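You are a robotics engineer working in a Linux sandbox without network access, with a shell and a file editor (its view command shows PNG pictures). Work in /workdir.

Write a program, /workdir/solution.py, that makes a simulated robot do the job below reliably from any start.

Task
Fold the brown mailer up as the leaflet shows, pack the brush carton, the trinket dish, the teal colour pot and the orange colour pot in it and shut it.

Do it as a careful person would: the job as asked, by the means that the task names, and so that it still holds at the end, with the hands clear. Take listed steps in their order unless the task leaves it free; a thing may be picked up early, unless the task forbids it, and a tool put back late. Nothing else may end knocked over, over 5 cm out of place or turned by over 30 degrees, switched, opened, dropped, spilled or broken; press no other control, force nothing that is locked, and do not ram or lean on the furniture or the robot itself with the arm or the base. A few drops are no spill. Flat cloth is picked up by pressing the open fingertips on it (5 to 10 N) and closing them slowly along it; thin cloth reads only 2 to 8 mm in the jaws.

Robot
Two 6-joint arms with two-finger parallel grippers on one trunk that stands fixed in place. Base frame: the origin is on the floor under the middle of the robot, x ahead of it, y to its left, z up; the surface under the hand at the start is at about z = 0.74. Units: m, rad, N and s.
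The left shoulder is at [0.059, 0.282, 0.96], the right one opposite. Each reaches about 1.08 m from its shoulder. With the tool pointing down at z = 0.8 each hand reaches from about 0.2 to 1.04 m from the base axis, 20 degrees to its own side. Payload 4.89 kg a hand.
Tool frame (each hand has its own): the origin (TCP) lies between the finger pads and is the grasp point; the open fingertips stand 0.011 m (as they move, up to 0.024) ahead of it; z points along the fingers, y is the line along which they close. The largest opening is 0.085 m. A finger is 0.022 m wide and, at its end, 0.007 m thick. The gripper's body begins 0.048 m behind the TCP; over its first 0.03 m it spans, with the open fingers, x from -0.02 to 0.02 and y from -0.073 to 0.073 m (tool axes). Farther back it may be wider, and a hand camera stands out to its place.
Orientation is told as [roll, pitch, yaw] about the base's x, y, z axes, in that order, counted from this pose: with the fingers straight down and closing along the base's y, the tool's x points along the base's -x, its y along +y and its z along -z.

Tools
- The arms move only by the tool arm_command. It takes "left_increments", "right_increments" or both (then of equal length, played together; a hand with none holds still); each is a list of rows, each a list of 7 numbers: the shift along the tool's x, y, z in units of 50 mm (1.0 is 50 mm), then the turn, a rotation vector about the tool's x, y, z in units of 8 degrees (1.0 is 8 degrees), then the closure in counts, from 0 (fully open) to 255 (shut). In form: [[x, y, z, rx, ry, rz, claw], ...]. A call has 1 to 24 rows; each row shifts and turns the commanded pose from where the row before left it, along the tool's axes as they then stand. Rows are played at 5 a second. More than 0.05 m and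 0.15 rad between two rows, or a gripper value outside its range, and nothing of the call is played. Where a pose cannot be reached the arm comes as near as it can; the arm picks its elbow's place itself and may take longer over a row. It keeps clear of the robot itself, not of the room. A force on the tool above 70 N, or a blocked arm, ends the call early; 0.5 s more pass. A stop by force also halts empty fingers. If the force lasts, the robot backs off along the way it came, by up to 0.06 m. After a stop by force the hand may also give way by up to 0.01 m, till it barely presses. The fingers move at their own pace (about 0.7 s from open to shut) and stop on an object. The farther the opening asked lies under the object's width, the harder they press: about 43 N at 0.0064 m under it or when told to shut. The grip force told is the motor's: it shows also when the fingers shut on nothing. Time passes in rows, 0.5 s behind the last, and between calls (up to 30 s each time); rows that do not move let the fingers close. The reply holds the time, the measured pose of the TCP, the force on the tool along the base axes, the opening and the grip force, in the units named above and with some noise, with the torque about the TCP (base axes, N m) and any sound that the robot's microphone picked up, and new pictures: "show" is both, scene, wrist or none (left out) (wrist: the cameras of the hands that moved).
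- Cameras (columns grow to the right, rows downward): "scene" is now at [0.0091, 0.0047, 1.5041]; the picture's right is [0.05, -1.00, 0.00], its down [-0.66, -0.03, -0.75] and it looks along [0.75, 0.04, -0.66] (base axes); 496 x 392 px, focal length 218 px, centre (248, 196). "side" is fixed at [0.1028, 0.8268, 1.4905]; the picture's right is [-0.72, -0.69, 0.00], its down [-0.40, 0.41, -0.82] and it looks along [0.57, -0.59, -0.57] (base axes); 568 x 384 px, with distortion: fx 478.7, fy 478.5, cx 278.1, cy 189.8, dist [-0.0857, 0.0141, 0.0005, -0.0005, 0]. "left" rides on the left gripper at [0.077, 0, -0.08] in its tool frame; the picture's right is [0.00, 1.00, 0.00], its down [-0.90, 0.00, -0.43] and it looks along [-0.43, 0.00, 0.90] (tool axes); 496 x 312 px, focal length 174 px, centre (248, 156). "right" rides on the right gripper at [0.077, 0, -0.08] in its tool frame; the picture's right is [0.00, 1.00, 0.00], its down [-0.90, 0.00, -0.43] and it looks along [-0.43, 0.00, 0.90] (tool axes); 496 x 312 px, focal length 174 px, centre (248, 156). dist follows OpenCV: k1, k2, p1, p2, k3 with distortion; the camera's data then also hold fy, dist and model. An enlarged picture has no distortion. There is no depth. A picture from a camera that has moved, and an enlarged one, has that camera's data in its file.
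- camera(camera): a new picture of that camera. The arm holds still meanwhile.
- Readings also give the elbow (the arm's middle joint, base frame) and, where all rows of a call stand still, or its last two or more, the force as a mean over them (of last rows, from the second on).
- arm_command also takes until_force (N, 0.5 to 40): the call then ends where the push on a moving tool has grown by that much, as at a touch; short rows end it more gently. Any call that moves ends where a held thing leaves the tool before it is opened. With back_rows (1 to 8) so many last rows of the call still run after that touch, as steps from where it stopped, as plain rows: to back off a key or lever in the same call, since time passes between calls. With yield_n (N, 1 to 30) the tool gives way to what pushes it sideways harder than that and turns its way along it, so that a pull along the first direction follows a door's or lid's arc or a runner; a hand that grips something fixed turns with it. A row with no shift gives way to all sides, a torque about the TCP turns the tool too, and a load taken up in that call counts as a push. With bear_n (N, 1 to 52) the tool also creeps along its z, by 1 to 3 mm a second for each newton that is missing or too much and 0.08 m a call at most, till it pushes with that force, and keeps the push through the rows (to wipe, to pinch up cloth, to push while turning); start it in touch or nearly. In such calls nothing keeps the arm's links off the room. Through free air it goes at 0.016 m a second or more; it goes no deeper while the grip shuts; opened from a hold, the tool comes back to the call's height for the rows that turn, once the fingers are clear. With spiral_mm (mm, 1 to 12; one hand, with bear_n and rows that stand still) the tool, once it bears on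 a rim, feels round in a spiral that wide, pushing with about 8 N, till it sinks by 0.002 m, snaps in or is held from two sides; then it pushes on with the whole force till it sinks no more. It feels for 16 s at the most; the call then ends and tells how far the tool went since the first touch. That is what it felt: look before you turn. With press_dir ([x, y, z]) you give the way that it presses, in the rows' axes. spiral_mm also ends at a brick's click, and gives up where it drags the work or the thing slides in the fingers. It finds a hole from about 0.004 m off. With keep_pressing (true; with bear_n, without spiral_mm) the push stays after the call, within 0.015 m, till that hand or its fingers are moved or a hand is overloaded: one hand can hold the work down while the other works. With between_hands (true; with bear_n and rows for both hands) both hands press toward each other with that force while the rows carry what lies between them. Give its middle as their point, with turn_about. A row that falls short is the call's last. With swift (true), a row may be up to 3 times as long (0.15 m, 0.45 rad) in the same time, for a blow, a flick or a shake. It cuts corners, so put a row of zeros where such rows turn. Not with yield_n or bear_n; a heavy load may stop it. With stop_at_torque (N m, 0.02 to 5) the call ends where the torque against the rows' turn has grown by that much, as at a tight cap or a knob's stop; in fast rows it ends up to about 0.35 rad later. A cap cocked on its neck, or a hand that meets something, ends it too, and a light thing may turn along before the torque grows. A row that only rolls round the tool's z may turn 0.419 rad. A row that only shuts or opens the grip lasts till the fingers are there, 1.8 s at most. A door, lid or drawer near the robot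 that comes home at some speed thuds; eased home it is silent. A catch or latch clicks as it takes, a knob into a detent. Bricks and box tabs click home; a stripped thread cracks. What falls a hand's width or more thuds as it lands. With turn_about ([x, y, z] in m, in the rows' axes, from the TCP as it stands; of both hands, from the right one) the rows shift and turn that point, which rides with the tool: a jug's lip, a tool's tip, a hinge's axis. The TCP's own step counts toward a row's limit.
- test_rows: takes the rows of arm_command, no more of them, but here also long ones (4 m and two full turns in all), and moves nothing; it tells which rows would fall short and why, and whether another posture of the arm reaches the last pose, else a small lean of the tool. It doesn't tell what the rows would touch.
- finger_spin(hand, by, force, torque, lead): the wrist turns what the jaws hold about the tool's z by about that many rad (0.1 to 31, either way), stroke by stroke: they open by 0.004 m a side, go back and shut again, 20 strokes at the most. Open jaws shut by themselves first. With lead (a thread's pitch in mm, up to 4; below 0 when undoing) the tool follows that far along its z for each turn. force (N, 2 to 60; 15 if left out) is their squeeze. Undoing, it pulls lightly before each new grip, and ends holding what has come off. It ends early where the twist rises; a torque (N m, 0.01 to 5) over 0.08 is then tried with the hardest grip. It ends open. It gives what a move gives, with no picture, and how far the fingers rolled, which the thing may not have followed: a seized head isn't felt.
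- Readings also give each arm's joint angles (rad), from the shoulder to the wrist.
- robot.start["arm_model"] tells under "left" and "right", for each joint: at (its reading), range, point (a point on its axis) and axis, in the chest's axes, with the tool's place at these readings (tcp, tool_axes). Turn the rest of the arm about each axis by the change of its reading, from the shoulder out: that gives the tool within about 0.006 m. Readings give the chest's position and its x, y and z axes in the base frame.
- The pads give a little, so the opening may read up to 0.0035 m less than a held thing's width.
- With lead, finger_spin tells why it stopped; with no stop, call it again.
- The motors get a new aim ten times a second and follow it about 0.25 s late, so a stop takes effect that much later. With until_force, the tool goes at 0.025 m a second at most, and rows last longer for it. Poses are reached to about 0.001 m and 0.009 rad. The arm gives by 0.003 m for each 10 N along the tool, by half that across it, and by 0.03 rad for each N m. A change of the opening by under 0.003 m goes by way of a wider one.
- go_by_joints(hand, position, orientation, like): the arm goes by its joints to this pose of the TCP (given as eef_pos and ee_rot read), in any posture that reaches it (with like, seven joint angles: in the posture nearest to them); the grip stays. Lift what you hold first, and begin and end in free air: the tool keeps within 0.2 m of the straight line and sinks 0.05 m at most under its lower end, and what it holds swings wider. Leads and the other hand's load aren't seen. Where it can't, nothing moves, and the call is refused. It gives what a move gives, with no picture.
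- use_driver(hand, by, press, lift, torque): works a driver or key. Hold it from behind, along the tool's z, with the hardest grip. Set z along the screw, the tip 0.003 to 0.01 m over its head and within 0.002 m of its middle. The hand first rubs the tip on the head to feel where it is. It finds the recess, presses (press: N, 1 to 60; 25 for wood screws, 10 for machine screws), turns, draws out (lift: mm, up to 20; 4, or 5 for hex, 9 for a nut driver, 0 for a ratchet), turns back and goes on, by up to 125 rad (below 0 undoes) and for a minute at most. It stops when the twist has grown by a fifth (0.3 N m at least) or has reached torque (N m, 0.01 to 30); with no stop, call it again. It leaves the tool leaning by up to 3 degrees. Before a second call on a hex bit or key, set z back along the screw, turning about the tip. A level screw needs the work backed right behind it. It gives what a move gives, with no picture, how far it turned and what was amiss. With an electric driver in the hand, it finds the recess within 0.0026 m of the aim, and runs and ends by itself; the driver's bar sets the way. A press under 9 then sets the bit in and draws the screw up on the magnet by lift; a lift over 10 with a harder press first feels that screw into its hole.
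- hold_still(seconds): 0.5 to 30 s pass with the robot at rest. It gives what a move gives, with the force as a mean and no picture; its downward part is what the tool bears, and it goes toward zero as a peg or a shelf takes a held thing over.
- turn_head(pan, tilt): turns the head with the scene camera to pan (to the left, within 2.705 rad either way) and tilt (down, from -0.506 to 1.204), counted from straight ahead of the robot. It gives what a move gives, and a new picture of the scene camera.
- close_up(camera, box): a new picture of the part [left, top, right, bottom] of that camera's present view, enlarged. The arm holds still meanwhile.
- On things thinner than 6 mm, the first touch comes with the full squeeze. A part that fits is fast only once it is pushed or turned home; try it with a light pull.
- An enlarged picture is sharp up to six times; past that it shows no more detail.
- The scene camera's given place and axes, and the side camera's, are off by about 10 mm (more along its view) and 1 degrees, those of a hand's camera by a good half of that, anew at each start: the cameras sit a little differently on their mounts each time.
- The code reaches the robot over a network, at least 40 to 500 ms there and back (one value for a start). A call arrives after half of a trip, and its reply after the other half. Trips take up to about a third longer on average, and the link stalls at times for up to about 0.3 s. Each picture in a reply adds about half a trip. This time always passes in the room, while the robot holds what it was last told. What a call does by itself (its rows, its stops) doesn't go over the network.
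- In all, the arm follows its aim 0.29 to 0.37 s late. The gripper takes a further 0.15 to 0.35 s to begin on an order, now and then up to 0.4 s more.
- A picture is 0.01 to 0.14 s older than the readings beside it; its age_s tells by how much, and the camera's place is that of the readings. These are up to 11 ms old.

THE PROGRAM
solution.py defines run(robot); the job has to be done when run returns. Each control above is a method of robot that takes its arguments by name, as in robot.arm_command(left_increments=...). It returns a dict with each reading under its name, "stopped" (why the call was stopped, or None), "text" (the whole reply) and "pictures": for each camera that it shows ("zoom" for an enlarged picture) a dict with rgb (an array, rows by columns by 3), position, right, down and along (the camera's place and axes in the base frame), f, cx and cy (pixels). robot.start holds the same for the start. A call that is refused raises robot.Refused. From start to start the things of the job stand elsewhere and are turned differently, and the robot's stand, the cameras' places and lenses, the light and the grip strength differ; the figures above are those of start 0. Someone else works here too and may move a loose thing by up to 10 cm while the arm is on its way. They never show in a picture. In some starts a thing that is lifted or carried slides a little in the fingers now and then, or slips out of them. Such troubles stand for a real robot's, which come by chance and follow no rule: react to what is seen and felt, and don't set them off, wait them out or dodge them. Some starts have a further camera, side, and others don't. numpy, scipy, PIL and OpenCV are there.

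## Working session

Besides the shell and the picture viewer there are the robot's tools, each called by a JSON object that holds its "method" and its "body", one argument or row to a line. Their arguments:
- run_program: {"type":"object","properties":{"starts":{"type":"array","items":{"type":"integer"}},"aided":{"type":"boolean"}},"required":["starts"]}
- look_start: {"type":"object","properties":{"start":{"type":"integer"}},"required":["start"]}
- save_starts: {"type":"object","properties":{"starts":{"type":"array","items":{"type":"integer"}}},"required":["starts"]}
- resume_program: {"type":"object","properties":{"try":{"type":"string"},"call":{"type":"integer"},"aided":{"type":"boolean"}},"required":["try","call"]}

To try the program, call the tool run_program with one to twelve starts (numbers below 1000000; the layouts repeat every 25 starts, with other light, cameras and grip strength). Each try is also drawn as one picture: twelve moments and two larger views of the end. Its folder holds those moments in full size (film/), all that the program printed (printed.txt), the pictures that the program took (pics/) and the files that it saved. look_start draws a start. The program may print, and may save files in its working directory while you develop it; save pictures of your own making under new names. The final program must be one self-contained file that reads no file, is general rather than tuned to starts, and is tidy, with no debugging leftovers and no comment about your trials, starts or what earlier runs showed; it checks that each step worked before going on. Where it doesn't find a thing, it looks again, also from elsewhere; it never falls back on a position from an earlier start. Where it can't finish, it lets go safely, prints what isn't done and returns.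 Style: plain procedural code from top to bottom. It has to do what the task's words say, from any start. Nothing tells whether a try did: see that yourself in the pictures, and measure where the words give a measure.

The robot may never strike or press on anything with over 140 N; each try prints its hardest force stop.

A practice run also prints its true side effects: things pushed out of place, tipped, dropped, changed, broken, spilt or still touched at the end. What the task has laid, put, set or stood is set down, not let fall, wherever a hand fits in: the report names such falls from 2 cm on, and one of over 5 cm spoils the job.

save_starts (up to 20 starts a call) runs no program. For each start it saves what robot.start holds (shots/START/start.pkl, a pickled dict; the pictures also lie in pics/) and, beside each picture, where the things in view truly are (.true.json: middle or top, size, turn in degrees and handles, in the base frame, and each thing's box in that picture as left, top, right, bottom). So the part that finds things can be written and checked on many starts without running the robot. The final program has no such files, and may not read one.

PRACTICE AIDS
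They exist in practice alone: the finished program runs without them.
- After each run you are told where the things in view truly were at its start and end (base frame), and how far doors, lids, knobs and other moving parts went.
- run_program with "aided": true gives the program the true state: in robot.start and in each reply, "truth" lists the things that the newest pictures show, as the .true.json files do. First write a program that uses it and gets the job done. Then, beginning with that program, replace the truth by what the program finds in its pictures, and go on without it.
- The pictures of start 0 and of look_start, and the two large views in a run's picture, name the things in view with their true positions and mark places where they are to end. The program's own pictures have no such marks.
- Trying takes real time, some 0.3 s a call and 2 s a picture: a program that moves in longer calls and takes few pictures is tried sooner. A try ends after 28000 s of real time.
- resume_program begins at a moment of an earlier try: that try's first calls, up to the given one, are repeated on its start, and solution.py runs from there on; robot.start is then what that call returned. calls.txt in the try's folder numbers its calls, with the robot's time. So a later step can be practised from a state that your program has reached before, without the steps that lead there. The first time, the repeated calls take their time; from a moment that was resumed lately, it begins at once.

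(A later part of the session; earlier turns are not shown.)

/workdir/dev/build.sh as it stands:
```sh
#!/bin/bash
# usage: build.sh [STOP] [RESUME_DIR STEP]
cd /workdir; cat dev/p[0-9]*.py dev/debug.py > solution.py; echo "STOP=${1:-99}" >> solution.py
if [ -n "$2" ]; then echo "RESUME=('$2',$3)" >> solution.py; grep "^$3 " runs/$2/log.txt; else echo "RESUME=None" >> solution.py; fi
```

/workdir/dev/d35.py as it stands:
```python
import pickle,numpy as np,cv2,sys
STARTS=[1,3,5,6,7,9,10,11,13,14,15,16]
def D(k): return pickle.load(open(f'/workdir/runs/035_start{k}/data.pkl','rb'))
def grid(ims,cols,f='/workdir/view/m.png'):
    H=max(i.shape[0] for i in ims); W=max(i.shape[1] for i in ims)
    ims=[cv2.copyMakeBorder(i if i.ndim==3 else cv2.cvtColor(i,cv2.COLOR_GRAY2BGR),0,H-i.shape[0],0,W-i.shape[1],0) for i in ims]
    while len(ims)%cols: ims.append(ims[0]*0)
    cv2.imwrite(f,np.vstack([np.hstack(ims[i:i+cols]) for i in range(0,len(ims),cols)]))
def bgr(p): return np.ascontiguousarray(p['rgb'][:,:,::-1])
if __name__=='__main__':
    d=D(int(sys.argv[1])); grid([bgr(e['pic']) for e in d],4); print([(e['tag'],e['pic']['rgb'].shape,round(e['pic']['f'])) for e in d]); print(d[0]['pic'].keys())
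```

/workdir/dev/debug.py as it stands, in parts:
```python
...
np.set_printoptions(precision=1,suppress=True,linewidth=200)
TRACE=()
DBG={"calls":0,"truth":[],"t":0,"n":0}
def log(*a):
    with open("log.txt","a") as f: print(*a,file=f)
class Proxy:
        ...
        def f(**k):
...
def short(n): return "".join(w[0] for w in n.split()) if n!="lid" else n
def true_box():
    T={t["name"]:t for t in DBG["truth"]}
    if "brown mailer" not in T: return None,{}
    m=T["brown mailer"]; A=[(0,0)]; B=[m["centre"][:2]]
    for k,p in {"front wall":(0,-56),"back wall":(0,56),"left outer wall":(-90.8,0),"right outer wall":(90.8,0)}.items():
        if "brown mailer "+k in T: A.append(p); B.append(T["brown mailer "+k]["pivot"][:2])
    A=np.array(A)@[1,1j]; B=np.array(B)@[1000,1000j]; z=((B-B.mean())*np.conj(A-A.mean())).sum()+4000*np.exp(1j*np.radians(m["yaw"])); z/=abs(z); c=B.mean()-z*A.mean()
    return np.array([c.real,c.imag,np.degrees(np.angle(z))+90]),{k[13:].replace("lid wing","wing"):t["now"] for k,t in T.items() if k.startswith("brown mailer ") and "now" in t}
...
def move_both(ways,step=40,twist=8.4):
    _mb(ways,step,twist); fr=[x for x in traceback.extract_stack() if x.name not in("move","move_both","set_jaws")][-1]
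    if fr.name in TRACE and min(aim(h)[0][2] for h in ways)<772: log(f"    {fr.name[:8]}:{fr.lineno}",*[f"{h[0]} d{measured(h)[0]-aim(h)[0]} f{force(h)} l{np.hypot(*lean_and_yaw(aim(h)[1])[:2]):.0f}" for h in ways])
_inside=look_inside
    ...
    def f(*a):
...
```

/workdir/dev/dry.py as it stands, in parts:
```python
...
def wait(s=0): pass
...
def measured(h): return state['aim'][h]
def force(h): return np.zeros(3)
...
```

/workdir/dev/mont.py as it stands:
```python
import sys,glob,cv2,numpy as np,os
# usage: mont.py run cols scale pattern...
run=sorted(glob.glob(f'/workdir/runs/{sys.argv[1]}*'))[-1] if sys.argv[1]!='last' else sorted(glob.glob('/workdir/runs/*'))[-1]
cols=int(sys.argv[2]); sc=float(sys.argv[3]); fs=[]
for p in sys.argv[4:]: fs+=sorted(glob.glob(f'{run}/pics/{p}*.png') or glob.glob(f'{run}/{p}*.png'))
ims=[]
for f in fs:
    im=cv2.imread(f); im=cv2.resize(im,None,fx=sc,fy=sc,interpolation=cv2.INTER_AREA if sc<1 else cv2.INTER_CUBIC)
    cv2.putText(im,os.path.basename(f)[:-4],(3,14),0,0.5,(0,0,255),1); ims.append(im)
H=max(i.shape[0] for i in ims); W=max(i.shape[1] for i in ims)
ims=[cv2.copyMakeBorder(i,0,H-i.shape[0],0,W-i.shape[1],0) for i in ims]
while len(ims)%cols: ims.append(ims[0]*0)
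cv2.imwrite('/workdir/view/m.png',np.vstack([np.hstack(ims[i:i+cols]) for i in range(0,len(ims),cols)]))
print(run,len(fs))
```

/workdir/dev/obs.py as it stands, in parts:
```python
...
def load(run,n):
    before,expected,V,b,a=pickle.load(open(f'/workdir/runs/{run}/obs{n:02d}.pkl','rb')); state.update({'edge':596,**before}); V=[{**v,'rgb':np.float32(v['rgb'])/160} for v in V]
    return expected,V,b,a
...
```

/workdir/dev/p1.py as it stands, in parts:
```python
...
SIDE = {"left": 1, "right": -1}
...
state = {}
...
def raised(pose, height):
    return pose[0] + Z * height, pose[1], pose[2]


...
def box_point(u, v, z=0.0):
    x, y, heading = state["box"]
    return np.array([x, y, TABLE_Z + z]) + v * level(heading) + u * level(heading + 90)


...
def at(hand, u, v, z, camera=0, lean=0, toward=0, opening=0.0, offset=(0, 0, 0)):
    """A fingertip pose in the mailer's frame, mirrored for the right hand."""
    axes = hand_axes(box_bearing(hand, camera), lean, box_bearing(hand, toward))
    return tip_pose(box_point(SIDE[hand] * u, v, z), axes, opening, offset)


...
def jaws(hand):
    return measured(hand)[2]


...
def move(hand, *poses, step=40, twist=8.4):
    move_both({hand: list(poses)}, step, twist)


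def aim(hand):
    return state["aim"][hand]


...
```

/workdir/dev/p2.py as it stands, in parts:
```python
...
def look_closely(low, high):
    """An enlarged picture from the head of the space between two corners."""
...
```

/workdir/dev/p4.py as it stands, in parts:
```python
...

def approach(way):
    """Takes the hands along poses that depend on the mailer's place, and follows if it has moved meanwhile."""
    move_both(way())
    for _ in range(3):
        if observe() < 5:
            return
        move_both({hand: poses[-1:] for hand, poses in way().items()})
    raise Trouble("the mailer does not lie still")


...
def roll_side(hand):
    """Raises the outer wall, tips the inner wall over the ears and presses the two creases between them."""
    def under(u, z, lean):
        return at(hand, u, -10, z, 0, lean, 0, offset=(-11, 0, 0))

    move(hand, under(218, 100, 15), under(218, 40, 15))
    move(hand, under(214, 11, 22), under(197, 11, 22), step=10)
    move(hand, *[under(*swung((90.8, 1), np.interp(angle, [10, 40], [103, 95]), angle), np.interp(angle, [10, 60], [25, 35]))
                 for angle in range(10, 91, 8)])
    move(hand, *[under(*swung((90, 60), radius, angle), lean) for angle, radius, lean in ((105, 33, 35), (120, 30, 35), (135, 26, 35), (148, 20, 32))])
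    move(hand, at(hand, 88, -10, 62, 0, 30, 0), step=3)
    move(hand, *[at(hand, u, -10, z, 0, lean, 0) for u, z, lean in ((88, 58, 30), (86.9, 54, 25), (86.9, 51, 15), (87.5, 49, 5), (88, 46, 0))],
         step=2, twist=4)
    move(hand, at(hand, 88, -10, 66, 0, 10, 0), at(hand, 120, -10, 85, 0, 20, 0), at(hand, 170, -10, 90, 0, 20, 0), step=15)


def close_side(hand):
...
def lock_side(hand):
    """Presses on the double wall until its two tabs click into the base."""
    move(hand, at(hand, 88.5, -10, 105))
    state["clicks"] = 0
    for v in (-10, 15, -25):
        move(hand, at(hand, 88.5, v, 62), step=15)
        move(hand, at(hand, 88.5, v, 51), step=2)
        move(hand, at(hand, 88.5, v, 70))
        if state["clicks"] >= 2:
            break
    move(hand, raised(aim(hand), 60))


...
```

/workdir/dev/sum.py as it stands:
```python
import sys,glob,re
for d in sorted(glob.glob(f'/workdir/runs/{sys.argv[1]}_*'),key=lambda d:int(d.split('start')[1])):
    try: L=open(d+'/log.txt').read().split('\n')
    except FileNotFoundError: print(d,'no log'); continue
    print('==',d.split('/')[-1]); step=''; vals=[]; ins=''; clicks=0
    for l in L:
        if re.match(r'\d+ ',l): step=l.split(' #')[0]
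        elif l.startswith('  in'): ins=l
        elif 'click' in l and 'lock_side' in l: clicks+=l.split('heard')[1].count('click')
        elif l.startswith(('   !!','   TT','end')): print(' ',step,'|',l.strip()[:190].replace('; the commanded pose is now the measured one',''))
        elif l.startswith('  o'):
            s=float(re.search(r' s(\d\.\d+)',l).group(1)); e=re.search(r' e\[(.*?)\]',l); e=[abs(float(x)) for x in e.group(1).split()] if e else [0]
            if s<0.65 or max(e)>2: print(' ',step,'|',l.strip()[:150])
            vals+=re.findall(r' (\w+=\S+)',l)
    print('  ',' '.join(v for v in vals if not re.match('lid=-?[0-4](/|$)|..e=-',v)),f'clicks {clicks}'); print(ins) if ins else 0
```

```bash
cd /workdir; python dev/sum.py 046
```

```text
== 046_start1
  8 fold_side('right',) | TT the right side flap has not lifted
  16 shut_lid | !! #408 shut_lid:1255 stopped in row 1 (right hand): the held thing left the tool
  18 step_aside | end 887.0
   fw=84 bw=26/26 bw=94 fw=89 bw=84 fw=81 rbe=93/93 rfe=90/91 bw=85 fw=83 lbe=91 lfe=90/93 liw=14 low=89/89 bw=85 riw=-0 riw=13 row=90/89 bw=85 lw=95/96 rw=98/96 lid=81 lid=90 clicks 4
  in tp[-47.4  20.4] op[-50.4 -18.7] bc[27.5 34. ] td[ 19.  -15.7] | bc[27.9 33.  11. ] td[ 19.3 -16.1  12. ] cp[-47.   20.4  12. ] cp[-49.7 -18.6  12. ]
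== 046_start2
  1 make_room | !! #62 park:851  right hand out of reach, approached as far as the arm can: row 3 (row 3: joint 3 at its end (1 is at the shoulder); short by 0.03 m and 0.0 rad)
  1 make_room | TT a pose is out of reach
  1 make_room | !! #64 let_go:1301  right hand out of reach, approached as far as the arm can: row 4 (row 4: joint 3 at its end (1 is at the shoulder); short by 0.015 m and 0.0 rad)
  10 pack('orange pot',) | TT the orange pot is not in the box
  10 pack('orange pot',) | TT the fingers keep missing the orange pot
  10 pack('orange pot',) | end 634.5
   fw=81 bw=26/25 bw=94 fw=89 bw=84 fw=81 rbe=91 rfe=90/91 bw=85 fw=80 lbe=94 lfe=90/91 liw=15 low=89/89 bw=86 riw=15 row=90/89 bw=86 clicks 4
  in tp[-50.   20.1] | cp[-49.3  19.8  12. ] cp[-48.3 -21.2  12. ]
== 046_start3
  7 fold_side('left',) | TT the left side flap has not lifted
  7 fold_side('left',) | TT the left wall has not locked
  7 fold_side('left',) | TT the left wall has not locked
  7 fold_side('left',) | end 533.7
   fw=83 bw=26/25 bw=93 fw=91 bw=83 fw=84 rbe=86 rfe=90/93 bw=83 fw=81 lbe=91 lfe=90/90 liw=8 liw=11 low=51/51 bw=83 liw=13 low=51/52 bw=84 clicks 0
== 046_start4
  11 pack('brush carton',) | TT the brush carton cannot be gripped where it is
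  11 pack('brush carton',) | TT the brush carton cannot be gripped where it is
  11 pack('brush carton',) | TT the brush carton cannot be gripped where it is
  11 pack('brush carton',) | end 552.0
   fw=81 bw=26/26 bw=94 fw=87 bw=82 fw=80 rbe=91 rfe=90/90 bw=84 fw=79 lbe=90 lfe=90/91 liw=13 low=89/90 bw=86 riw=16 row=90/90 bw=86 clicks 4
  in tp[-51.3  22.1] op[-52.7 -19.8] | cp[-50.7  22.   12. ] cp[-52.3 -20.   12. ]
== 046_start5
  18 step_aside | end 710.3
   fw=85 bw=26/26 bw=95 fw=86 bw=83 fw=83 rbe=84 rfe=90/91 bw=86 fw=80 lbe=90 lfe=90/90 liw=14 low=89/89 bw=87 riw=16 row=90/89 bw=86 lw=93/93 rw=95/95 lid=79 lid=91 clicks 4
  in tp[-48.7  24.8] op[-49.8 -22.2] bc[20.5 38.7] td[ 18.2 -11.9] | bc[20.9 37.5 11. ] td[ 18.1 -11.6  12. ] cp[-47.8  23.8  12. ] cp[-48.7 -22.2  12. ]
== 046_start6
  2 bring_home | !! #86 steer:889  left hand out of reach, approached as far as the arm can: row 3 (row 3: the arm would meet the other arm; short by 0.005 m and 0.0 rad)
  2 bring_home | TT a pose is out of reach
  2 bring_home | !! #90 let_go:1301  left hand out of reach, approached as far as the arm can: row 2 (row 2: the arm would meet the other arm; short by 0.007 m and 0.0 rad)
  2 bring_home | !! #92 let_go:1301  left hand out of reach, approached as far as the arm can: row 1 (row 1: the arm would meet the other arm; short by 0.015 m and 0.0 rad)
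  2 bring_home | !! #94 let_go:1301  left hand out of reach, approached as far as the arm can: row 1 (row 1: the arm would meet the other arm; short by 0.016 m and 0.0 rad)
  2 bring_home | !! #95 steer:889 stopped in row 1 (left hand): the arm was blocked (arm near the other arm); the commanded pose is now the meas left hand out of reach, approached as far as the arm can: row 
  2 bring_home | TT stopped in row 1 (left hand): the arm was blocked (arm near the other arm)
  2 bring_home | !! #97 let_go:1301  left hand out of reach, approached as far as the arm can: row 1 (row 1: the arm would meet the other arm; short by 0.006 m and 0.0 rad)
  2 bring_home | !! #99 let_go:1301  left hand out of reach, approached as far as the arm can: row 1 (row 1: the arm would meet the other arm; short by 0.015 m and 0.0 rad)
  2 bring_home | !! #101 let_go:1301  left hand out of reach, approached as far as the arm can: row 1 (row 1: the arm would meet the other arm; short by 0.015 m and 0.0 rad)
  2 bring_home | !! #102 steer:889 stopped in row 1 (left hand): the arm was blocked (arm near the other arm); the commanded pose is now the meas left hand out of reach, approached as far as the arm can: row
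  2 bring_home | TT stopped in row 1 (left hand): the arm was blocked (arm near the other arm)
  2 bring_home | end 177.7
    clicks 0
== 046_start7
  7 fold_side('left',) | TT the left side flap has not lifted
  18 step_aside | end 805.3
   fw=79 bw=25/25 bw=94 fw=91 bw=82 fw=82 rbe=90 rfe=90/91 bw=85 fw=81 lbe=87 lfe=90/94 liw=10 liw=10 low=90/90 bw=85 riw=15 row=89/90 bw=85 lw=97/95 rw=96/97 lid=79 lid=87 clicks 4
  in tp[-50.5  19.2] op[-49.1 -21. ] bc[22.4 34.8] td[ 18.5 -12.3] | bc[19.5 33.  11. ] td[ 19.2 -12.   12. ] cp[-49.6  18.6  12. ] cp[-47.9 -21.4  12. ]
== 046_start8
  9 pack('teal pot',) | TT the teal pot is not where it was
  10 pack('orange pot',) | !! #334 pack:1169  heard: thud, thud
  10 pack('orange pot',) | !! #337 put_down:796  heard: thud, thud
  10 pack('orange pot',) | TT the orange pot is not in the box
  10 pack('orange pot',) | TT not in sight: orange pot
  10 pack('orange pot',) | end 684.0
   fw=84 bw=26/25 bw=95 fw=88 bw=85 fw=84 rbe=91 rfe=90/93 bw=84 fw=80 lbe=95 lfe=90/92 liw=16 low=90/90 bw=86 riw=16 row=89/90 bw=86 clicks 4
  in | cp[ -74.5  -84.7 -730. ]
```

```bash
cd /workdir; sed -n '/^9 pack/,$p' runs/046_start8/log.txt | cut -c1-200; sed -n '318,338p' runs/046_start8/calls.txt | tr '\n' ';'; ls runs/046_start8/pics | grep png | tail -32 | tr '\n' ' '; python - <<'E'
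import pickle
s=pickle.load(open('/workdir/runs/046_start8/state10.pkl','rb'))[0]; print(s['items'],s['box'])
E
```

```text
9 pack('teal pot',) #277 t542
   XX #289 the teal pot is not where it was [0.2, 56.5] [ 0.1 -0.2 -0.1] [-0.3 -0.  -0.1]
   TT the teal pot is not where it was
9 pack('teal pot',) #293 t567
  o24 #305 pack s0.90 [661.1   0.7   0.9] e[ 1.   0.6 -0.2] (fw 86)
  in tp[-46.5  23. ] | cp[-46.1  22.2  12. ]
10 pack('orange pot',) #315 t604
  o25 #333 pack s0.80 [620.    7.5 -24.6] e[-0.   0.2  0.3] (fw 86)
   !! #334 pack:1169  heard: thud, thud
   !! #337 put_down:796  heard: thud, thud
  in | cp[ -74.5  -84.7 -730. ]
   XX #343 the orange pot is not in the box [0.2, 0.0] [-0.3 -0.3  0.4] [ 0.6  0.2 -0.8]
   TT the orange pot is not in the box
10 pack('orange pot',) #345 t651
   TT not in sight: orange pot
end 684.0
318 607.6 s close_up;319 608.1 s close_up;320 612.5 s arm_command;321 612.9 s camera;322 615.1 s arm_command;323 617.5 s arm_command;324 621.0 s arm_command;325 621.4 s close_up;326 621.9 s camera;327 622.4 s camera;328 623.0 s close_up;329 623.5 s close_up;330 624.0 s close_up;331 624.7 s close_up;332 625.2 s camera;333 625.7 s camera;334 629.8 s arm_command;335 631.1 s arm_command;336 632.7 s arm_command;337 634.3 s arm_command;338 635.8 s arm_command;326_zoom.png 328_right.png 335_right.png 341_zoom.png 342_zoom.png 343_zoom.png 345_right.png 349_zoom.png 350_left.png 351_right.png 361_right.png 364_zoom.png 365_zoom.png 366_zoom.png 368_right.png 373_zoom.png 374_left.png 375_right.png 376_zoom.png 377_zoom.png 378_zoom.png 379_zoom.png 380_left.png 381_right.png 390_right.png 396_zoom.png 397_zoom.png 398_zoom.png 401_left.png 405_left.png 409_right.png 413_right.png {'trinket dish': array([865.9 , 285.15,   0.  ]), 'brush carton': array([692.2808015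 , 293.15777348,  12.26477337]), 'orange pot': array([ 909.49168518, -165.31701452,    0.        ])} [661.05205223   0.74930929   0.93305159]
```

```bash
cd /workdir; python dev/mont.py 046_start8 3 1 335 345 361 365 368 373 375 379 381
```

```text
/workdir/runs/046_start8 9
```

View /workdir/view/m.png

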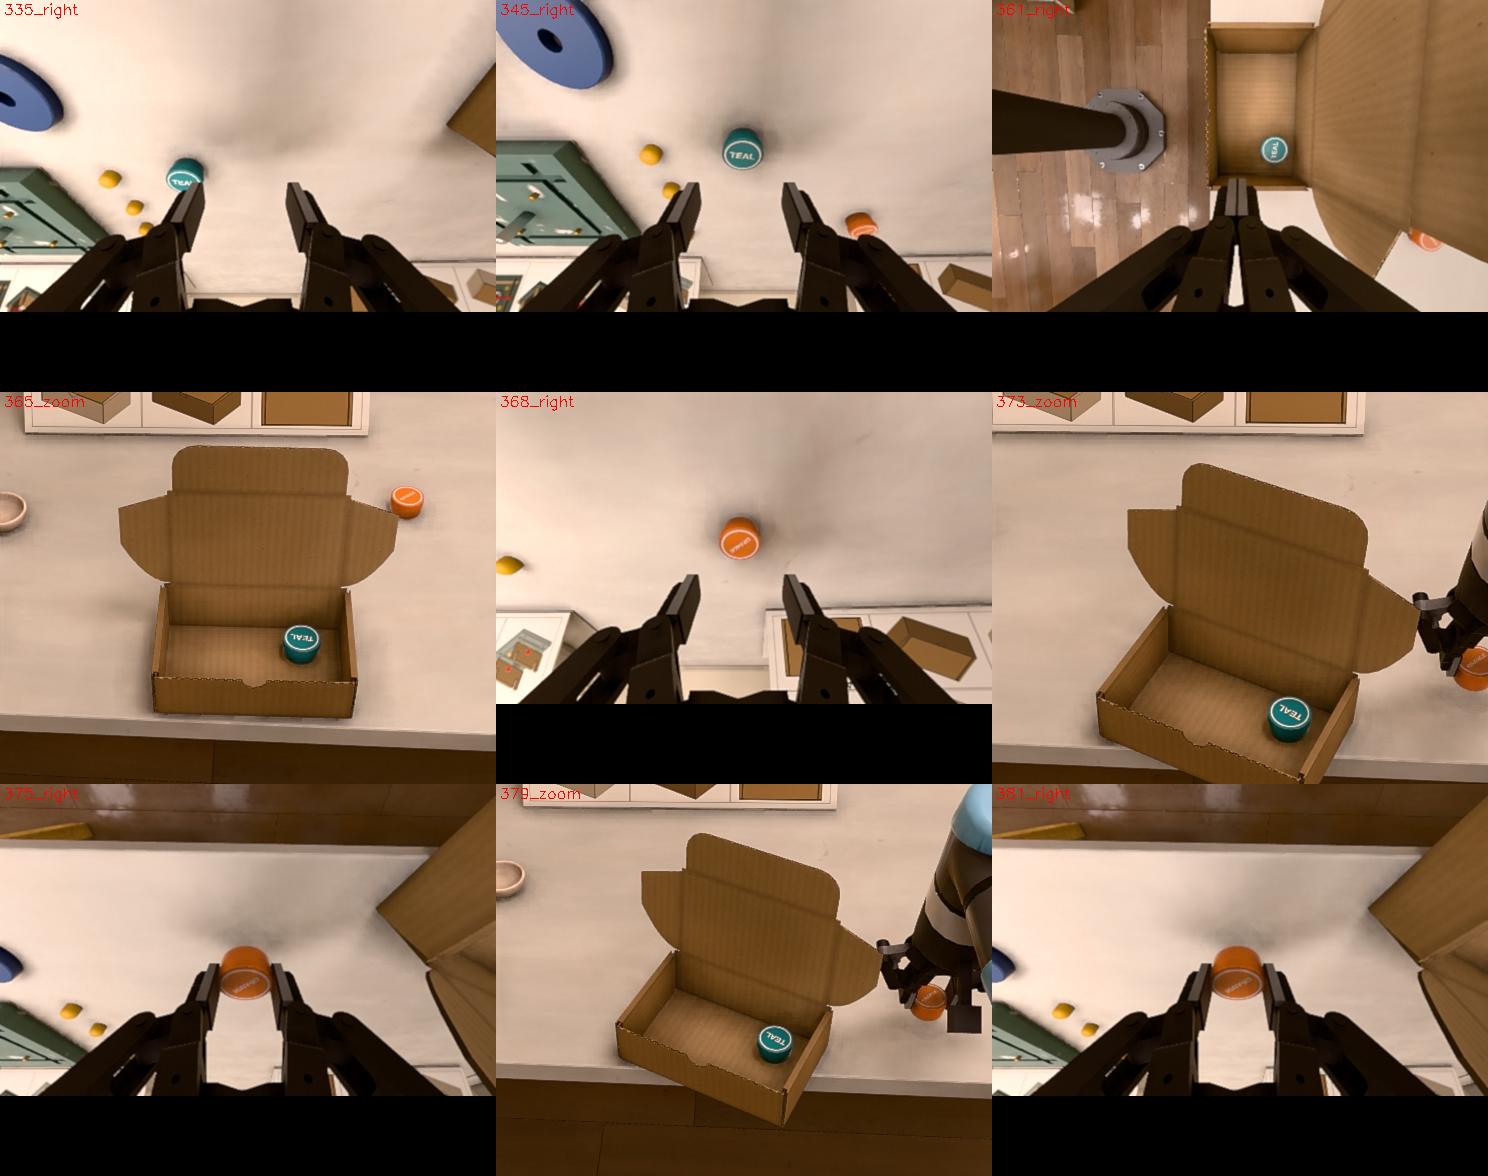

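```bash
cd /workdir/dev && python - <<'E'
s=open('debug.py').read()
s=s.replace('''    if fr.name in TRACE and min(''','''    if fr.name in WATCH:
        h=list(ways)[0]; c=box_point(SIDE[h]*WATCH_AT[0],*WATCH_AT[1:]); look_closely(c-(60,70,35),c+(60,70,35)); b,a=true_box()
        d=measured(h)[0]-aim(h)[0]; log(f"    {fr.name[:7]}:{fr.lineno} #{DBG['calls']} d{d} f{force(h)} w{jaws(h):.1f}",*[f"{short(n)}={v:.0f}" for n,v in a.items() if n[0]==h[0] and n!="lid" or n in("back wall","front wall","lid","tuck flap")])
    if fr.name in TRACE and min(''').replace("TRACE=()","TRACE=(); WATCH=('crease_side','roll_side','close_side','lock_side'); WATCH_AT=(130,0,30)")
open('debug.py','w').write(s)
E
sed -i 's/^MAXFAIL=.*/MAXFAIL=1/' debug.py; ./build.sh 9 046_start3 7
```

```text
7 fold_side('left',) #217 t334
7 fold_side('left',) #235 t365
7 fold_side('left',) #285 t450
```

{"method": "resume_program", "body": {
  "try": "046_start3",
  "call": 217,
  "aided": true
}}

```text
start 3: the program ran to its end; ended at 512 s after 165 calls; force stops 0; side effects: none; picture: runs/047_start3/film.png
truly, at the start (base frame, m): brown mailer middle [0.86, -0.097, 0.741], turned 88.0 degrees; brush carton middle [0.964, 0.169, 0.749], turned 20.0 degrees; brown mailer inside top [0.856, -0.097, 0.742], turned 88.0 degrees; trinket dish middle [0.889, 0.25, 0.75], turned -95.0 degrees; colour pot middle [1.023, -0.34, 0.75], turned -57.0 degrees; colour pot middle [0.831, -0.352, 0.75], turned 15.0 degrees; pouring collar middle [0.74, -0.55, 0.746], turned -90.0 degrees; mould key middle [0.835, -0.523, 0.748], turned -90.0 degrees; plaster cup model middle [0.735, -0.645, 0.766], turned -90.0 degrees; brown mailer left lid wing middle [0.69, -0.193, 0.741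], turned to 0.0 degrees (shut 90.0, open 0.0); brown mailer left inner wall middle [0.854, -0.273, 0.741], turned to 0.0 degrees (shut 90.0, open 0.0); mould key middle [0.89, -0.518, 0.748], turned -90.0 degrees; brown mailer left back ear middle [0.775, -0.207, 0.741], turned to 0.0 degrees (shut 90.0, open 0.0); brown mailer left wall top middle [0.855, -0.244, 0.741], turned to 0.0 degrees (shut 90.0, open 0.0); brown mailer right lid wing middle [0.697, 0.012, 0.741], turned to 0.0 degrees (shut 90.0, open 0.0); brown mailer left outer wall middle [0.856, -0.215, 0.741], turned to -0.0 degrees (shut 90.0, open 0.0)
truly, at the end (base frame, m): brown mailer middle [0.714, -0.038, 0.741], turned -87.0 degrees; brush carton middle [0.784, 0.291, 0.749], turned 0.0 degrees; brown mailer inside top [0.718, -0.038, 0.742], turned -87.0 degrees; trinket dish middle [0.935, 0.251, 0.75], turned -50.0 degrees; colour pot middle [1.023, -0.34, 0.75], turned -57.0 degrees; colour pot middle [0.831, -0.352, 0.75], turned 15.0 degrees; brown mailer left wall top middle [0.707, 0.086, 0.786], turned to 48.3 degrees (shut 90.0, open 0.0); brown mailer left lid wing middle [0.778, 0.068, 0.851], turned to -0.3 degrees (shut 90.0, open 0.0); brown mailer right lid wing middle [0.787, -0.137, 0.851], turned to 4.0 degrees (shut 90.0, open 0.0); brown mailer left inner wall middle [0.709, 0.06, 0.796], turned to 63.5 degrees (shut 90.0, open 0.0); brown mailer right inner wall middle [0.723, -0.214, 0.741], turned to -0.0 degrees (shut 90.0, open 0.0); brown mailer right wall top middle [0.722, -0.185, 0.741], turned to 0.1 degrees (shut 90.0, open 0.0); brown mailer left outer wall middle [0.708, 0.07, 0.762], turned to 51.3 degrees (shut 90.0, open 0.0); brown mailer left front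 ear middle [0.676, 0.049, 0.768], turned to 89.4 degrees (shut 90.0, open 0.0); brown mailer right front ear middle [0.685, -0.127, 0.768], turned to 92.7 degrees (shut 90.0, open 0.0); brown mailer right outer wall middle [0.72, -0.156, 0.741], turned to 0.0 degrees (shut 90.0, open 0.0)
truly, parts that move: brown mailer left lid wing turns from 90 (shut) to 0 (open) degrees: 0 at the start, -0.3 to 1 on the way, -0.3 at the end; brown mailer left inner wall turns from 90 (shut) to 0 (open) degrees: 0 at the start, 0 to 107.9 on the way, 63.5 at the end; brown mailer left back ear turns from 90 (shut) to 0 (open) degrees: 0 at the start, -37.4 to 165.3 on the way, 90.7 at the end; brown mailer left wall top turns from 90 (shut) to 0 (open) degrees: 0 at the start, 0 to 91.4 on the way, 48.3 at the end; brown mailer right lid wing turns from 90 (shut) to 0 (open) degrees: 0 at the start, 0 to 4 on the way, 4 at the end; brown mailer left outer wall turns from 90 (shut) to 0 (open) degrees: -0 at the start, -0.2 to 90.6 on the way, 51.3 at the end; brown mailer back wall turns from 90 (shut) to 0 (open) degrees: -0 at the start, -0.2 to 154.8 on the way, 83.8 at the end; brown mailer lid turns from 90 (shut) to 0 (open) degrees: -0 at the start, -1.6 to 2.2 on the way, -1.5 at the end
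fold_side: the left wall has not locked
TROUBLE the left wall has not locked
```

```bash
cd /workdir; cut -c1-170 runs/047_start3/log.txt | head -90
```

```text
7 fold_side('left',) #217 t0
  o20 #221 approach s0.93 [712.7 -39.5   2.9] e[ 0.2 -0.4  0. ] (fw 86)
    crease_:1059 #225 d[ 0.9 -0.2  0.4] f[0.8 0.  1. ] w0.0 fw=86 liw=0 bw=82 lwt=1 lid=1 low=0
    crease_:1060 #227 d[0.3 5.  1.1] f[-1.5 13.1  3.4] w0.0 liw=0 fw=86 lwt=1 bw=82 low=-0 lid=1
    crease_:1061 #229 d[1.2 1.9 3.8] f[-0.4  6.4  7.2] w0.0 liw=46 fw=86 bw=82 lwt=8 low=-0 lid=1 lbe=91
    crease_:1062 #231 d[0.6 0.8 0.1] f[-0.3 -0.8 -0.2] w0.0 fw=86 bw=82 liw=19 lwt=0 lid=1 lfe=90
  o21 #235 crease_side s0.83 [714.2 -40.2   2.9] e[ 0.9 -0.1 -0.1] liw=10 (fw 86)
    roll_si:1073 #237 d[-0.8  0.3  1.2] f[-0.4 -0.6 -0.1] w0.0 fw=86 bw=82 liw=19 lwt=0 lid=1 lfe=90
    roll_si:1074 #239 d[-0.   0.5  0.6] f[ 0.1 -0.6  0. ] w0.0 liw=19 fw=86 bw=82 lwt=0 low=0 lid=1
    roll_si:1075 #241 d[ 1.7 -0.   1. ] f[-0.7  0.4  0.2] w0.0 liw=35 lwt=9 fw=86 bw=82 lw=1 low=72 lfe=90
    roll_si:1077 #243 d[0.8 1.4 1.8] f[1.7 0.9 1.7] w0.0 liw=41 lwt=12 low=90 lfe=91 fw=86 bw=82 lbe=91 lw=1
    roll_si:1078 #245 d[0.9 0.3 1.7] f[ 0.4 -0.1  2.8] w0.0 lwt=12 liw=40 low=91 lfe=92 fw=86 bw=82 lbe=91 lw=1
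    roll_si:1079 #247 d[ 1.4  0.1 10.5] f[-3.4  0.9 16.8] w0.0 lwt=81 liw=21 low=87 lfe=90 fw=86 lbe=89 bw=82 lw=1
    roll_si:1081 #249 d[1.  0.  0.2] f[-0.3  0.6  0. ] w0.0 fw=86 bw=82 liw=21 lwt=41 lw=1 lid=1 low=48
    close_s:1089 #251 d[0.4 0.4 1.2] f[ 0.5 -1.  -0.3] w38.2 lwt=41 liw=21 fw=86 bw=82 low=48 lbe=89 lfe=90
    close_s:1090 #253 d[0.1 0.5 1.8] f[-0.9  0.5 -0.7] w38.2 lwt=49 liw=24 low=88 lbe=89 lfe=90 fw=86 bw=82 lw=1
    close_s:1091 #255 d[0.  0.4 1.1] f[0.1 0.  0.5] w24.7 liw=62 lwt=91 low=90 lbe=89 lfe=90 fw=85 bw=84
    close_s:1093 #258 d[1.  0.1 0.9] f[0.6 3.3 0.9] w16.2 liw=75 low=89 lwt=91 lbe=90 lfe=90 fw=85 bw=85
    close_s:1093 #260 d[0.6 0.7 1.6] f[1.2 3.4 3.5] w9.6 liw=102 low=90 lwt=74 lbe=90 lfe=90 fw=85 bw=85
    close_s:1093 #262 d[0.6 0.9 1.7] f[1.3 2.1 3.7] w6.5 liw=107 low=90 lwt=74 lbe=90 lfe=90 fw=85 bw=85
    close_s:1093 #264 d[0.7 0.8 1.6] f[1.6 3.  3.9] w6.5 liw=107 low=90 lwt=74 lbe=90 lfe=90 fw=85 bw=85
    close_s:1095 #266 d[ 0.4 -0.2  0.3] f[ 0.9 -0.3  0.1] w33.0 liw=106 low=90 lwt=73 lbe=90 lfe=90 fw=85 bw=85
    close_s:1096 #268 d[ 0.2 -0.7 -0.1] f[1.4 0.1 0.1] w70.6 liw=106 lwt=73 low=90 lbe=90 lfe=90 fw=85 bw=85
    close_s:1097 #270 d[-1.  -0.7 -0.6] f[-0.4  0.2  0. ] w70.6 fw=85 lwt=73 bw=85 lw=1 liw=106 low=90 lid=1
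    lock_si:1103 #272 d[-0.1  0.2  0.8] f[ 0.6 -0.6 -0.3] w0.1 fw=85 bw=85 lwt=73 lw=1 liw=106 low=90 lfe=90
    lock_si:1106 #274 d[-0.5 -0.2  0.9] f[-0.1  0.1 -0.1] w0.1 lwt=73 liw=106 low=90 lfe=90 fw=85 bw=85 lbe=90 lw=1
    lock_si:1107 #276 d[-0.1 -0.5  5.9] f[-1.1  0.5  8.2] w0.1 lwt=73 liw=106 low=90 lfe=90 fw=85 lbe=90 bw=85 lw=1
    lock_si:1108 #278 d[ 0.  -0.3  1.4] f[0.8 0.2 0. ] w0.1 lwt=73 fw=85 liw=106 low=90 bw=85 lfe=90 lw=1 lbe=90
    lock_si:1106 #280 d[-0.   0.   1.1] f[0.5 0.1 0.1] w0.1 lwt=73 liw=106 low=90 lbe=90 lw=-0 fw=85 bw=83 lfe=90
    lock_si:1107 #282 d[ 0.1 -0.3  5.9] f[-4.9  1.6  9.6] w0.1 lwt=73 liw=106 low=90 lbe=90 fw=85 lw=-0 bw=83 lfe=90
    lock_si:1108 #284 d[0.3 0.  0.9] f[ 0.3 -0.3 -0.1] w0.1 lwt=73 lw=-0 fw=85 liw=106 lbe=90 low=90 bw=83 lfe=90
    lock_si:1106 #286 d[-0.3 -0.7  0.8] f[ 0.1 -0.2 -0.4] w0.1 lwt=73 lfe=90 liw=106 low=90 fw=85 bw=83 lbe=90
    lock_si:1107 #288 d[ 0.1 -0.8  5.9] f[-1.9  0.6  8. ] w0.1 lwt=73 lfe=90 liw=106 low=90 fw=85 bw=83 lbe=90
    lock_si:1108 #290 d[ 0.  -0.5  1.3] f[ 0.4  1.3 -0.3] w0.1 lwt=73 fw=85 lfe=90 bw=83 liw=106 low=90 lbe=90
    lock_si:1111 #292 d[-0.6 -0.3  2. ] f[-0.1 -0.6 -0.9] w0.1 fw=85 bw=83 lwt=73 lw=-0 lid=-2 liw=106
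  o22 #298 fold_side s0.81 [713.1 -39.3   2.8] e[ 0.4 -0.3 -0.1] low=51/51 bw=84 lid=-4 (lwt 49) (liw 62)
   XX #298 the left wall has not locked [0.1, 0.1] [-0.4 -0.2 -1.3] [ 0.6 -0.1  0. ]
   TT the left wall has not locked
7 fold_side('left',) #300 t423
  o23 #304 approach s0.65 [713.2 -39.2   2.8] e[ 0.4 -0.1 -0. ] (fw 85) (liw 62)
    crease_:1059 #308 d[ 0.2 -0.3 -0.4] f[-0.2 -0.4  0.8] w0.1 fw=85 bw=83 lwt=49 lid=-1 low=51 lfe=89
    crease_:1060 #310 d[0.3 0.6 1.1] f[0.9 0.4 1.9] w0.1 fw=85 bw=83 lwt=49 low=51 liw=62 lid=-1
    crease_:1061 #312 d[ 0.8  0.3 -0.4] f[ 0.  -0.2 -0.4] w0.1 fw=85 lwt=49 bw=83 low=51 liw=62 lbe=87 lfe=89
    crease_:1062 #314 d[ 0.7 -0.3 -0.3] f[ 0.2 -0.3  1.2] w0.1 fw=85 bw=83 lwt=49 lid=-1 lfe=89 lbe=87
  o24 #318 crease_side s0.85 [714.3 -38.9   2.9] e[ 0.4 -0.1  0. ] liw=15 (fw 85)
    roll_si:1073 #320 d[ 1.7  1.2 -0.6] f[-0.5 -0.1 -0.4] w0.1 fw=85 bw=83 lwt=49 lid=-1 lfe=89 lbe=87
    roll_si:1074 #322 d[1.  0.8 0.5] f[-0.2  0.1  0.4] w0.1 fw=85 bw=83 lwt=49 low=51 lid=-1 liw=62
    roll_si:1075 #324 d[ 0.8 -0.2  0.5] f[0.3 0.4 0.5] w0.1 liw=62 fw=85 lwt=49 bw=83 lw=-0 low=51 lfe=89
    roll_si:1077 #326 d[0.5 0.9 0.4] f[ 0.  -0.1  0.7] w0.1 liw=62 lwt=49 lfe=89 fw=85 low=51 bw=83 lbe=87 lw=-0
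    roll_si:1078 #328 d[ 1.2 -0.   0.2] f[1.2 0.  0.6] w0.1 liw=62 lwt=51 lfe=89 fw=85 low=48 lbe=87 bw=83 lw=-0
    roll_si:1079 #330 d[ 1.3 -2.7 11.7] f[-5.2 -5.1 21.5] w0.1 liw=80 lwt=38 lfe=90 fw=85 low=52 lbe=94 bw=84 lw=-0
    roll_si:1081 #332 d[0.2 0.7 0.8] f[0.7 0.  0.1] w0.1 fw=86 bw=85 lwt=45 liw=62 lw=-0 lid=-1 low=48
    close_s:1089 #334 d[ 0.3  1.  -0.8] f[ 0.  -0.2 -0.1] w38.0 lwt=45 fw=86 liw=62 bw=85 low=48 lfe=86 lbe=89
    close_s:1090 #336 d[ 0.4 -0.1 -0. ] f[ 0.1  1.  -0.2] w38.0 lwt=45 liw=62 low=89 lbe=89 lfe=89 fw=86 bw=85 lw=-0
    close_s:1091 #338 d[-0.3  0.5  1.5] f[-0.4  1.6  2.4] w22.1 lwt=72 liw=84 low=90 lfe=90 lbe=91 fw=86 bw=85
    close_s:1093 #341 d[-0.6 -0.1  0.9] f[-0.6 -0.2 -0.2] w16.2 liw=90 low=89 lwt=76 lfe=89 lbe=89 fw=86 bw=85
    close_s:1093 #344 d[-1.4 -0.3  0.2] f[ 1.5  0.5 -0.9] w10.5 liw=98 low=89 lwt=76 lfe=90 lbe=90 fw=86 bw=85
    close_s:1093 #346 d[-1.4  0.4  0.4] f[ 0.8  2.8 -0.4] w6.4 liw=108 low=90 lwt=72 lfe=90 lbe=90 fw=86 bw=85
    close_s:1093 #348 d[-1.3  0.3  0.3] f[-0.7  2.2  0.4] w6.4 liw=108 low=90 lwt=72 lfe=90 lbe=90 fw=86 bw=85
    close_s:1095 #350 d[-0.7 -0.8  1.4] f[-0.3 -0.4  0.7] w33.7 low=88 liw=88 lwt=71 lfe=89 lbe=89 fw=86 bw=85
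    close_s:1096 #352 d[-1.4 -0.5  1. ] f[ 0.  -0.3  0.2] w70.3 liw=63 low=76 lwt=51 lfe=89 lbe=88 fw=86 bw=85
    close_s:1097 #354 d[-0.9 -0.   0.9] f[-1.   0.2 -0.5] w70.3 fw=86 bw=85 liw=63 lw=-0 lwt=51 lid=-1 lfe=89
    lock_si:1103 #356 d[-1.1  0.   1.9] f[0.1 0.  0.8] w0.1 fw=86 bw=85 liw=63 lw=-0 lwt=50 lfe=89 low=52
    lock_si:1106 #358 d[-1.2 -1.2  1.9] f[ 0.3  0.1 -0.4] w0.1 liw=63 lwt=50 fw=86 lfe=89 low=52 bw=85 lbe=87 lw=-0
    lock_si:1107 #360 d[-0.9 -1.7  6.8] f[-1.1 -2.3  9.4] w0.1 liw=71 lwt=46 lfe=89 fw=86 low=53 lbe=89 bw=85 lw=-0
    lock_si:1108 #362 d[-1.2  0.1  1.8] f[0.9 0.2 0.8] w0.1 liw=64 lwt=46 fw=86 bw=85 lfe=89 low=52 lw=-0 lbe=88
    lock_si:1106 #364 d[-1.7  0.3  1.8] f[-0.2  0.9 -0.9] w0.1 liw=64 lwt=48 lbe=88 fw=86 lw=-0 low=52 bw=83 lfe=89
    lock_si:1107 #366 d[-1.2 -2.   7.5] f[-1.3 -2.   9.3] w0.1 liw=70 lwt=46 lbe=91 fw=86 low=53 lw=-0 bw=83 lfe=89
    lock_si:1108 #368 d[-2.2 -1.1  1.8] f[-0.7 -0.4 -1.1] w0.1 liw=64 lw=-0 fw=86 lwt=46 lbe=91 bw=83 low=52 lfe=89
    lock_si:1106 #370 d[-1.4 -0.3  2.2] f[ 0.   0.2 -0.7] w0.1 liw=64 lfe=89 lwt=48 fw=86 bw=83 low=52 lbe=91
    lock_si:1107 #372 d[-0.9 -1.2  7.2] f[-1.7 -2.   9.1] w0.1 liw=68 lfe=89 lwt=48 fw=86 low=53 bw=84 lbe=93
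    lock_si:1108 #374 d[-1.  -0.3  2.7] f[-0.5  0.1 -1.2] w0.1 liw=64 fw=86 lwt=48 lfe=89 bw=84 low=52 lbe=91
    lock_si:1111 #376 d[-1.  -0.2  3.3] f[ 0.1 -0.1  0.4] w0.1 fw=86 bw=84 liw=64 lw=-0 lid=-2 lwt=48
  o25 #382 fold_side s0.82 [714.2 -38.3   3. ] e[ 0.2 -0.3 -0.2] low=51/51 bw=85 lid=-4 (lwt 48) (liw 64)
   XX #382 the left wall has not locked [0.1, 0.1] [0.2 0.8 0.6] [ 0.  -0.6 -0.1]
   TT the left wall has not locked
end 511.4
```

```bash
cd /workdir/dev && python - <<'E'
s=open('p4.py').read()
s=s.replace('''def approach(way):''','''def bear_down(hand, newtons):
    for _ in range(5):
        missing = newtons - force(hand)[2]
        if missing > 2:
            move(hand, raised(aim(hand), -min(0.4 * missing, 5)), step=2)


def approach(way):''')
s=s.replace('''         step=2, twist=4)
    move(hand, at(hand, 88, -10, 66''','''         step=2, twist=4)
    bear_down(hand, 30)
    wait(2)
    move(hand, at(hand, 88, -10, 66''')
s=s.replace('''    for v in (-10, 15, -25):
        move(hand, at(hand, 88.5, v, 62), step=15)
        move(hand, at(hand, 88.5, v, 51), step=2)
        move(hand, at(hand, 88.5, v, 70))
        if state["clicks"] >= 2:
            break
    move(hand, raised(aim(hand), 60))
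''','''    move(hand, at(hand, 88.5, -10, 62), step=15)
    move(hand, at(hand, 88.5, -10, 51), step=2)
    for newtons in (15, 25):
        if state["clicks"] < 2:
            bear_down(hand, newtons)
    move(hand, at(hand, 88.5, -10, 130))
''')
open('p4.py','w').write(s)
E
sed -i "s/WATCH=([^)]*)/WATCH=('roll_side','close_side','lock_side','bear_down')/" debug.py; sed -i 's/^MAXFAIL=.*/MAXFAIL=0/' debug.py; ./build.sh 9 046_start3 7
```

```text
7 fold_side('left',) #217 t334
7 fold_side('left',) #235 t365
7 fold_side('left',) #285 t450
```

{"method": "resume_program", "body": {
  "try": "046_start3",
  "call": 217,
  "aided": true
}}

```text
start 3: the program ran to its end; ended at 356 s after 14 calls; force stops 0; side effects: kit box is still touched; picture: runs/048_start3/film.png
truly, at the start (base frame, m): brown mailer middle [0.86, -0.097, 0.741], turned 88.0 degrees; brush carton middle [0.964, 0.169, 0.749], turned 20.0 degrees; brown mailer inside top [0.856, -0.097, 0.742], turned 88.0 degrees; trinket dish middle [0.889, 0.25, 0.75], turned -95.0 degrees; colour pot middle [1.023, -0.34, 0.75], turned -57.0 degrees; colour pot middle [0.831, -0.352, 0.75], turned 15.0 degrees; pouring collar middle [0.74, -0.55, 0.746], turned -90.0 degrees; mould key middle [0.835, -0.523, 0.748], turned -90.0 degrees; plaster cup model middle [0.735, -0.645, 0.766], turned -90.0 degrees; brown mailer left lid wing middle [0.69, -0.193, 0.741], turned to 0.0 degrees (shut 90.0, open 0.0); brown mailer left inner wall middle [0.854, -0.273, 0.741], turned to 0.0 degrees (shut 90.0, open 0.0); mould key middle [0.89, -0.518, 0.748], turned -90.0 degrees; brown mailer left back ear middle [0.775, -0.207, 0.741], turned to 0.0 degrees (shut 90.0, open 0.0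); brown mailer left wall top middle [0.855, -0.244, 0.741], turned to 0.0 degrees (shut 90.0, open 0.0); brown mailer right lid wing middle [0.697, 0.012, 0.741], turned to 0.0 degrees (shut 90.0, open 0.0); brown mailer left outer wall middle [0.856, -0.215, 0.741], turned to -0.0 degrees (shut 90.0, open 0.0)
truly, at the end (base frame, m): brown mailer middle [0.713, -0.04, 0.741], turned -87.0 degrees; brush carton middle [0.784, 0.291, 0.749], turned 0.0 degrees; brown mailer inside top [0.717, -0.04, 0.742], turned -87.0 degrees; trinket dish middle [0.935, 0.251, 0.75], turned -50.0 degrees; colour pot middle [1.023, -0.34, 0.75], turned -57.0 degrees; colour pot middle [0.831, -0.352, 0.75], turned 15.0 degrees; brown mailer right front ear middle [0.684, -0.129, 0.768], turned to 92.8 degrees (shut 90.0, open 0.0); brown mailer front wall middle [0.655, -0.043, 0.768], turned to 85.6 degrees (shut 90.0, open 0.0); brown mailer right back ear middle [0.753, -0.129, 0.77], turned to 86.1 degrees (shut 90.0, open 0.0); brown mailer back wall middle [0.773, -0.037, 0.768], turned to 82.0 degrees (shut 90.0, open 0.0); brown mailer right outer wall middle [0.719, -0.158, 0.741], turned to 0.1 degrees (shut 90.0, open 0.0); brown mailer lid middle [0.784, -0.037, 0.849], turned to 1.0 degrees (shut 90.0, open 0.0); brown mailer right wall top middle [0.721, -0.188, 0.741], turned to 0.2 degrees (shut 90.0, open 0.0); brown mailer left front ear middle [0.675, 0.046, 0.768], turned to 90.2 degrees (shut 90.0, open 0.0); brown mailer left back ear middle [0.744, 0.049, 0.77], turned to 90.6 degrees (shut 90.0, open 0.0); brown mailer right lid wing middle [0.788, -0.139, 0.851], turned to 3.8 degrees (shut 90.0, open 0.0)
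truly, parts that move: brown mailer left lid wing turns from 90 (shut) to 0 (open) degrees: 0 at the start, 0 to 0.9 on the way, 0.9 at the end; brown mailer left inner wall turns from 90 (shut) to 0 (open) degrees: 0 at the start, 0 to 44.9 on the way, 18.2 at the end; brown mailer left back ear turns from 90 (shut) to 0 (open) degrees: 0 at the start, 0 to 90.6 on the way, 90.6 at the end; brown mailer left wall top turns from 90 (shut) to 0 (open) degrees: 0 at the start, 0 to 8.1 on the way, 0.2 at the end; brown mailer right lid wing turns from 90 (shut) to 0 (open) degrees: 0 at the start, 0 to 3.8 on the way, 3.8 at the end; brown mailer left outer wall turns from 90 (shut) to 0 (open) degrees: -0 at the start, -0.1 to -0 on the way, -0.1 at the end; brown mailer right inner wall turns from 90 (shut) to 0 (open) degrees: -0 at the start, -0 to -0 on the way, -0 at the end; brown mailer right wall top turns from 90 (shut) to 0 (open) degrees: 0.2 at the start, 0.2 to 0.2 on the way, 0.2 at the end
TROUBLE the left side flap has not lifted
```

```bash
cd /workdir; cat > dev/tr.py <<'E'
import sys,re
for l in open(f'/workdir/runs/{sys.argv[1]}/log.txt'):
    l=l.rstrip()
    if l.startswith('    '):
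        a=dict(re.findall(r'(\w+)=(\S+)',l)); f=re.search(r'f\[(.*?)\]',l).group(1).split(); d=re.search(r'd\[(.*?)\]',l).group(1).split()
        g=lambda *k:next((a[x] for x in k if x in a),'-')
        print(l.split()[0][:3]+l.split()[0][-3:],'dz',d[2],'f',f[1],f[2],re.search(r' w\S+',l).group(0),'/'.join([g('low','row'),g('lwt','rwt'),g('liw','riw')]),g('bw'))
    else: print(l[:110])
E
python dev/tr.py 048_start3
```

```text
7 fold_side('left',) #217 t0
  o20 #221 approach s0.92 [712.8 -39.4   2.9] e[ 0.2 -0.3 -0.1] (fw 86)
  o21 #231 crease_side s0.82 [713.7 -40.6   2.9] e[ 0.6 -0.3  0.1] liw=10 (fw 86)
   XX #231 the left side flap has not lifted [0.0, 0.0] [-0.5  0.2  0.9] [-2.9 -0.6 27.9]
   TT the left side flap has not lifted
end 355.6
```

```bash
cd /workdir; grep -h crease_side runs/046_start1/log.txt | cut -c1-120; python dev/obs.py 048_start3 21 046_start1 $(grep -h 'riw=-0' runs/046_start1/log.txt | sed 's/ *o\([0-9]*\).*/\1/')
```

```text
  o16 #168 crease_side s0.85 [662.   -0.5   0.1] e[ 0.9  0.3 -0.2] liw=14
  o19 #213 crease_side s0.82 [663.7  -0.9   0.3] e[ 0.6 -0.2  0.1] riw=-0
  o21 #231 crease_side s0.81 [664.5   1.3   0.5] e[ 0.5 -0.3 -0.1] riw=13
048_start3 21 s0.82 [713.7 -40.6   2.9] [ 0.6 -0.3  0. ] liw=10/nan
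046_start1 19 s0.83 [663.7  -0.9   0.3] [ 0.6 -0.2  0.1] riw=-0/nan
```

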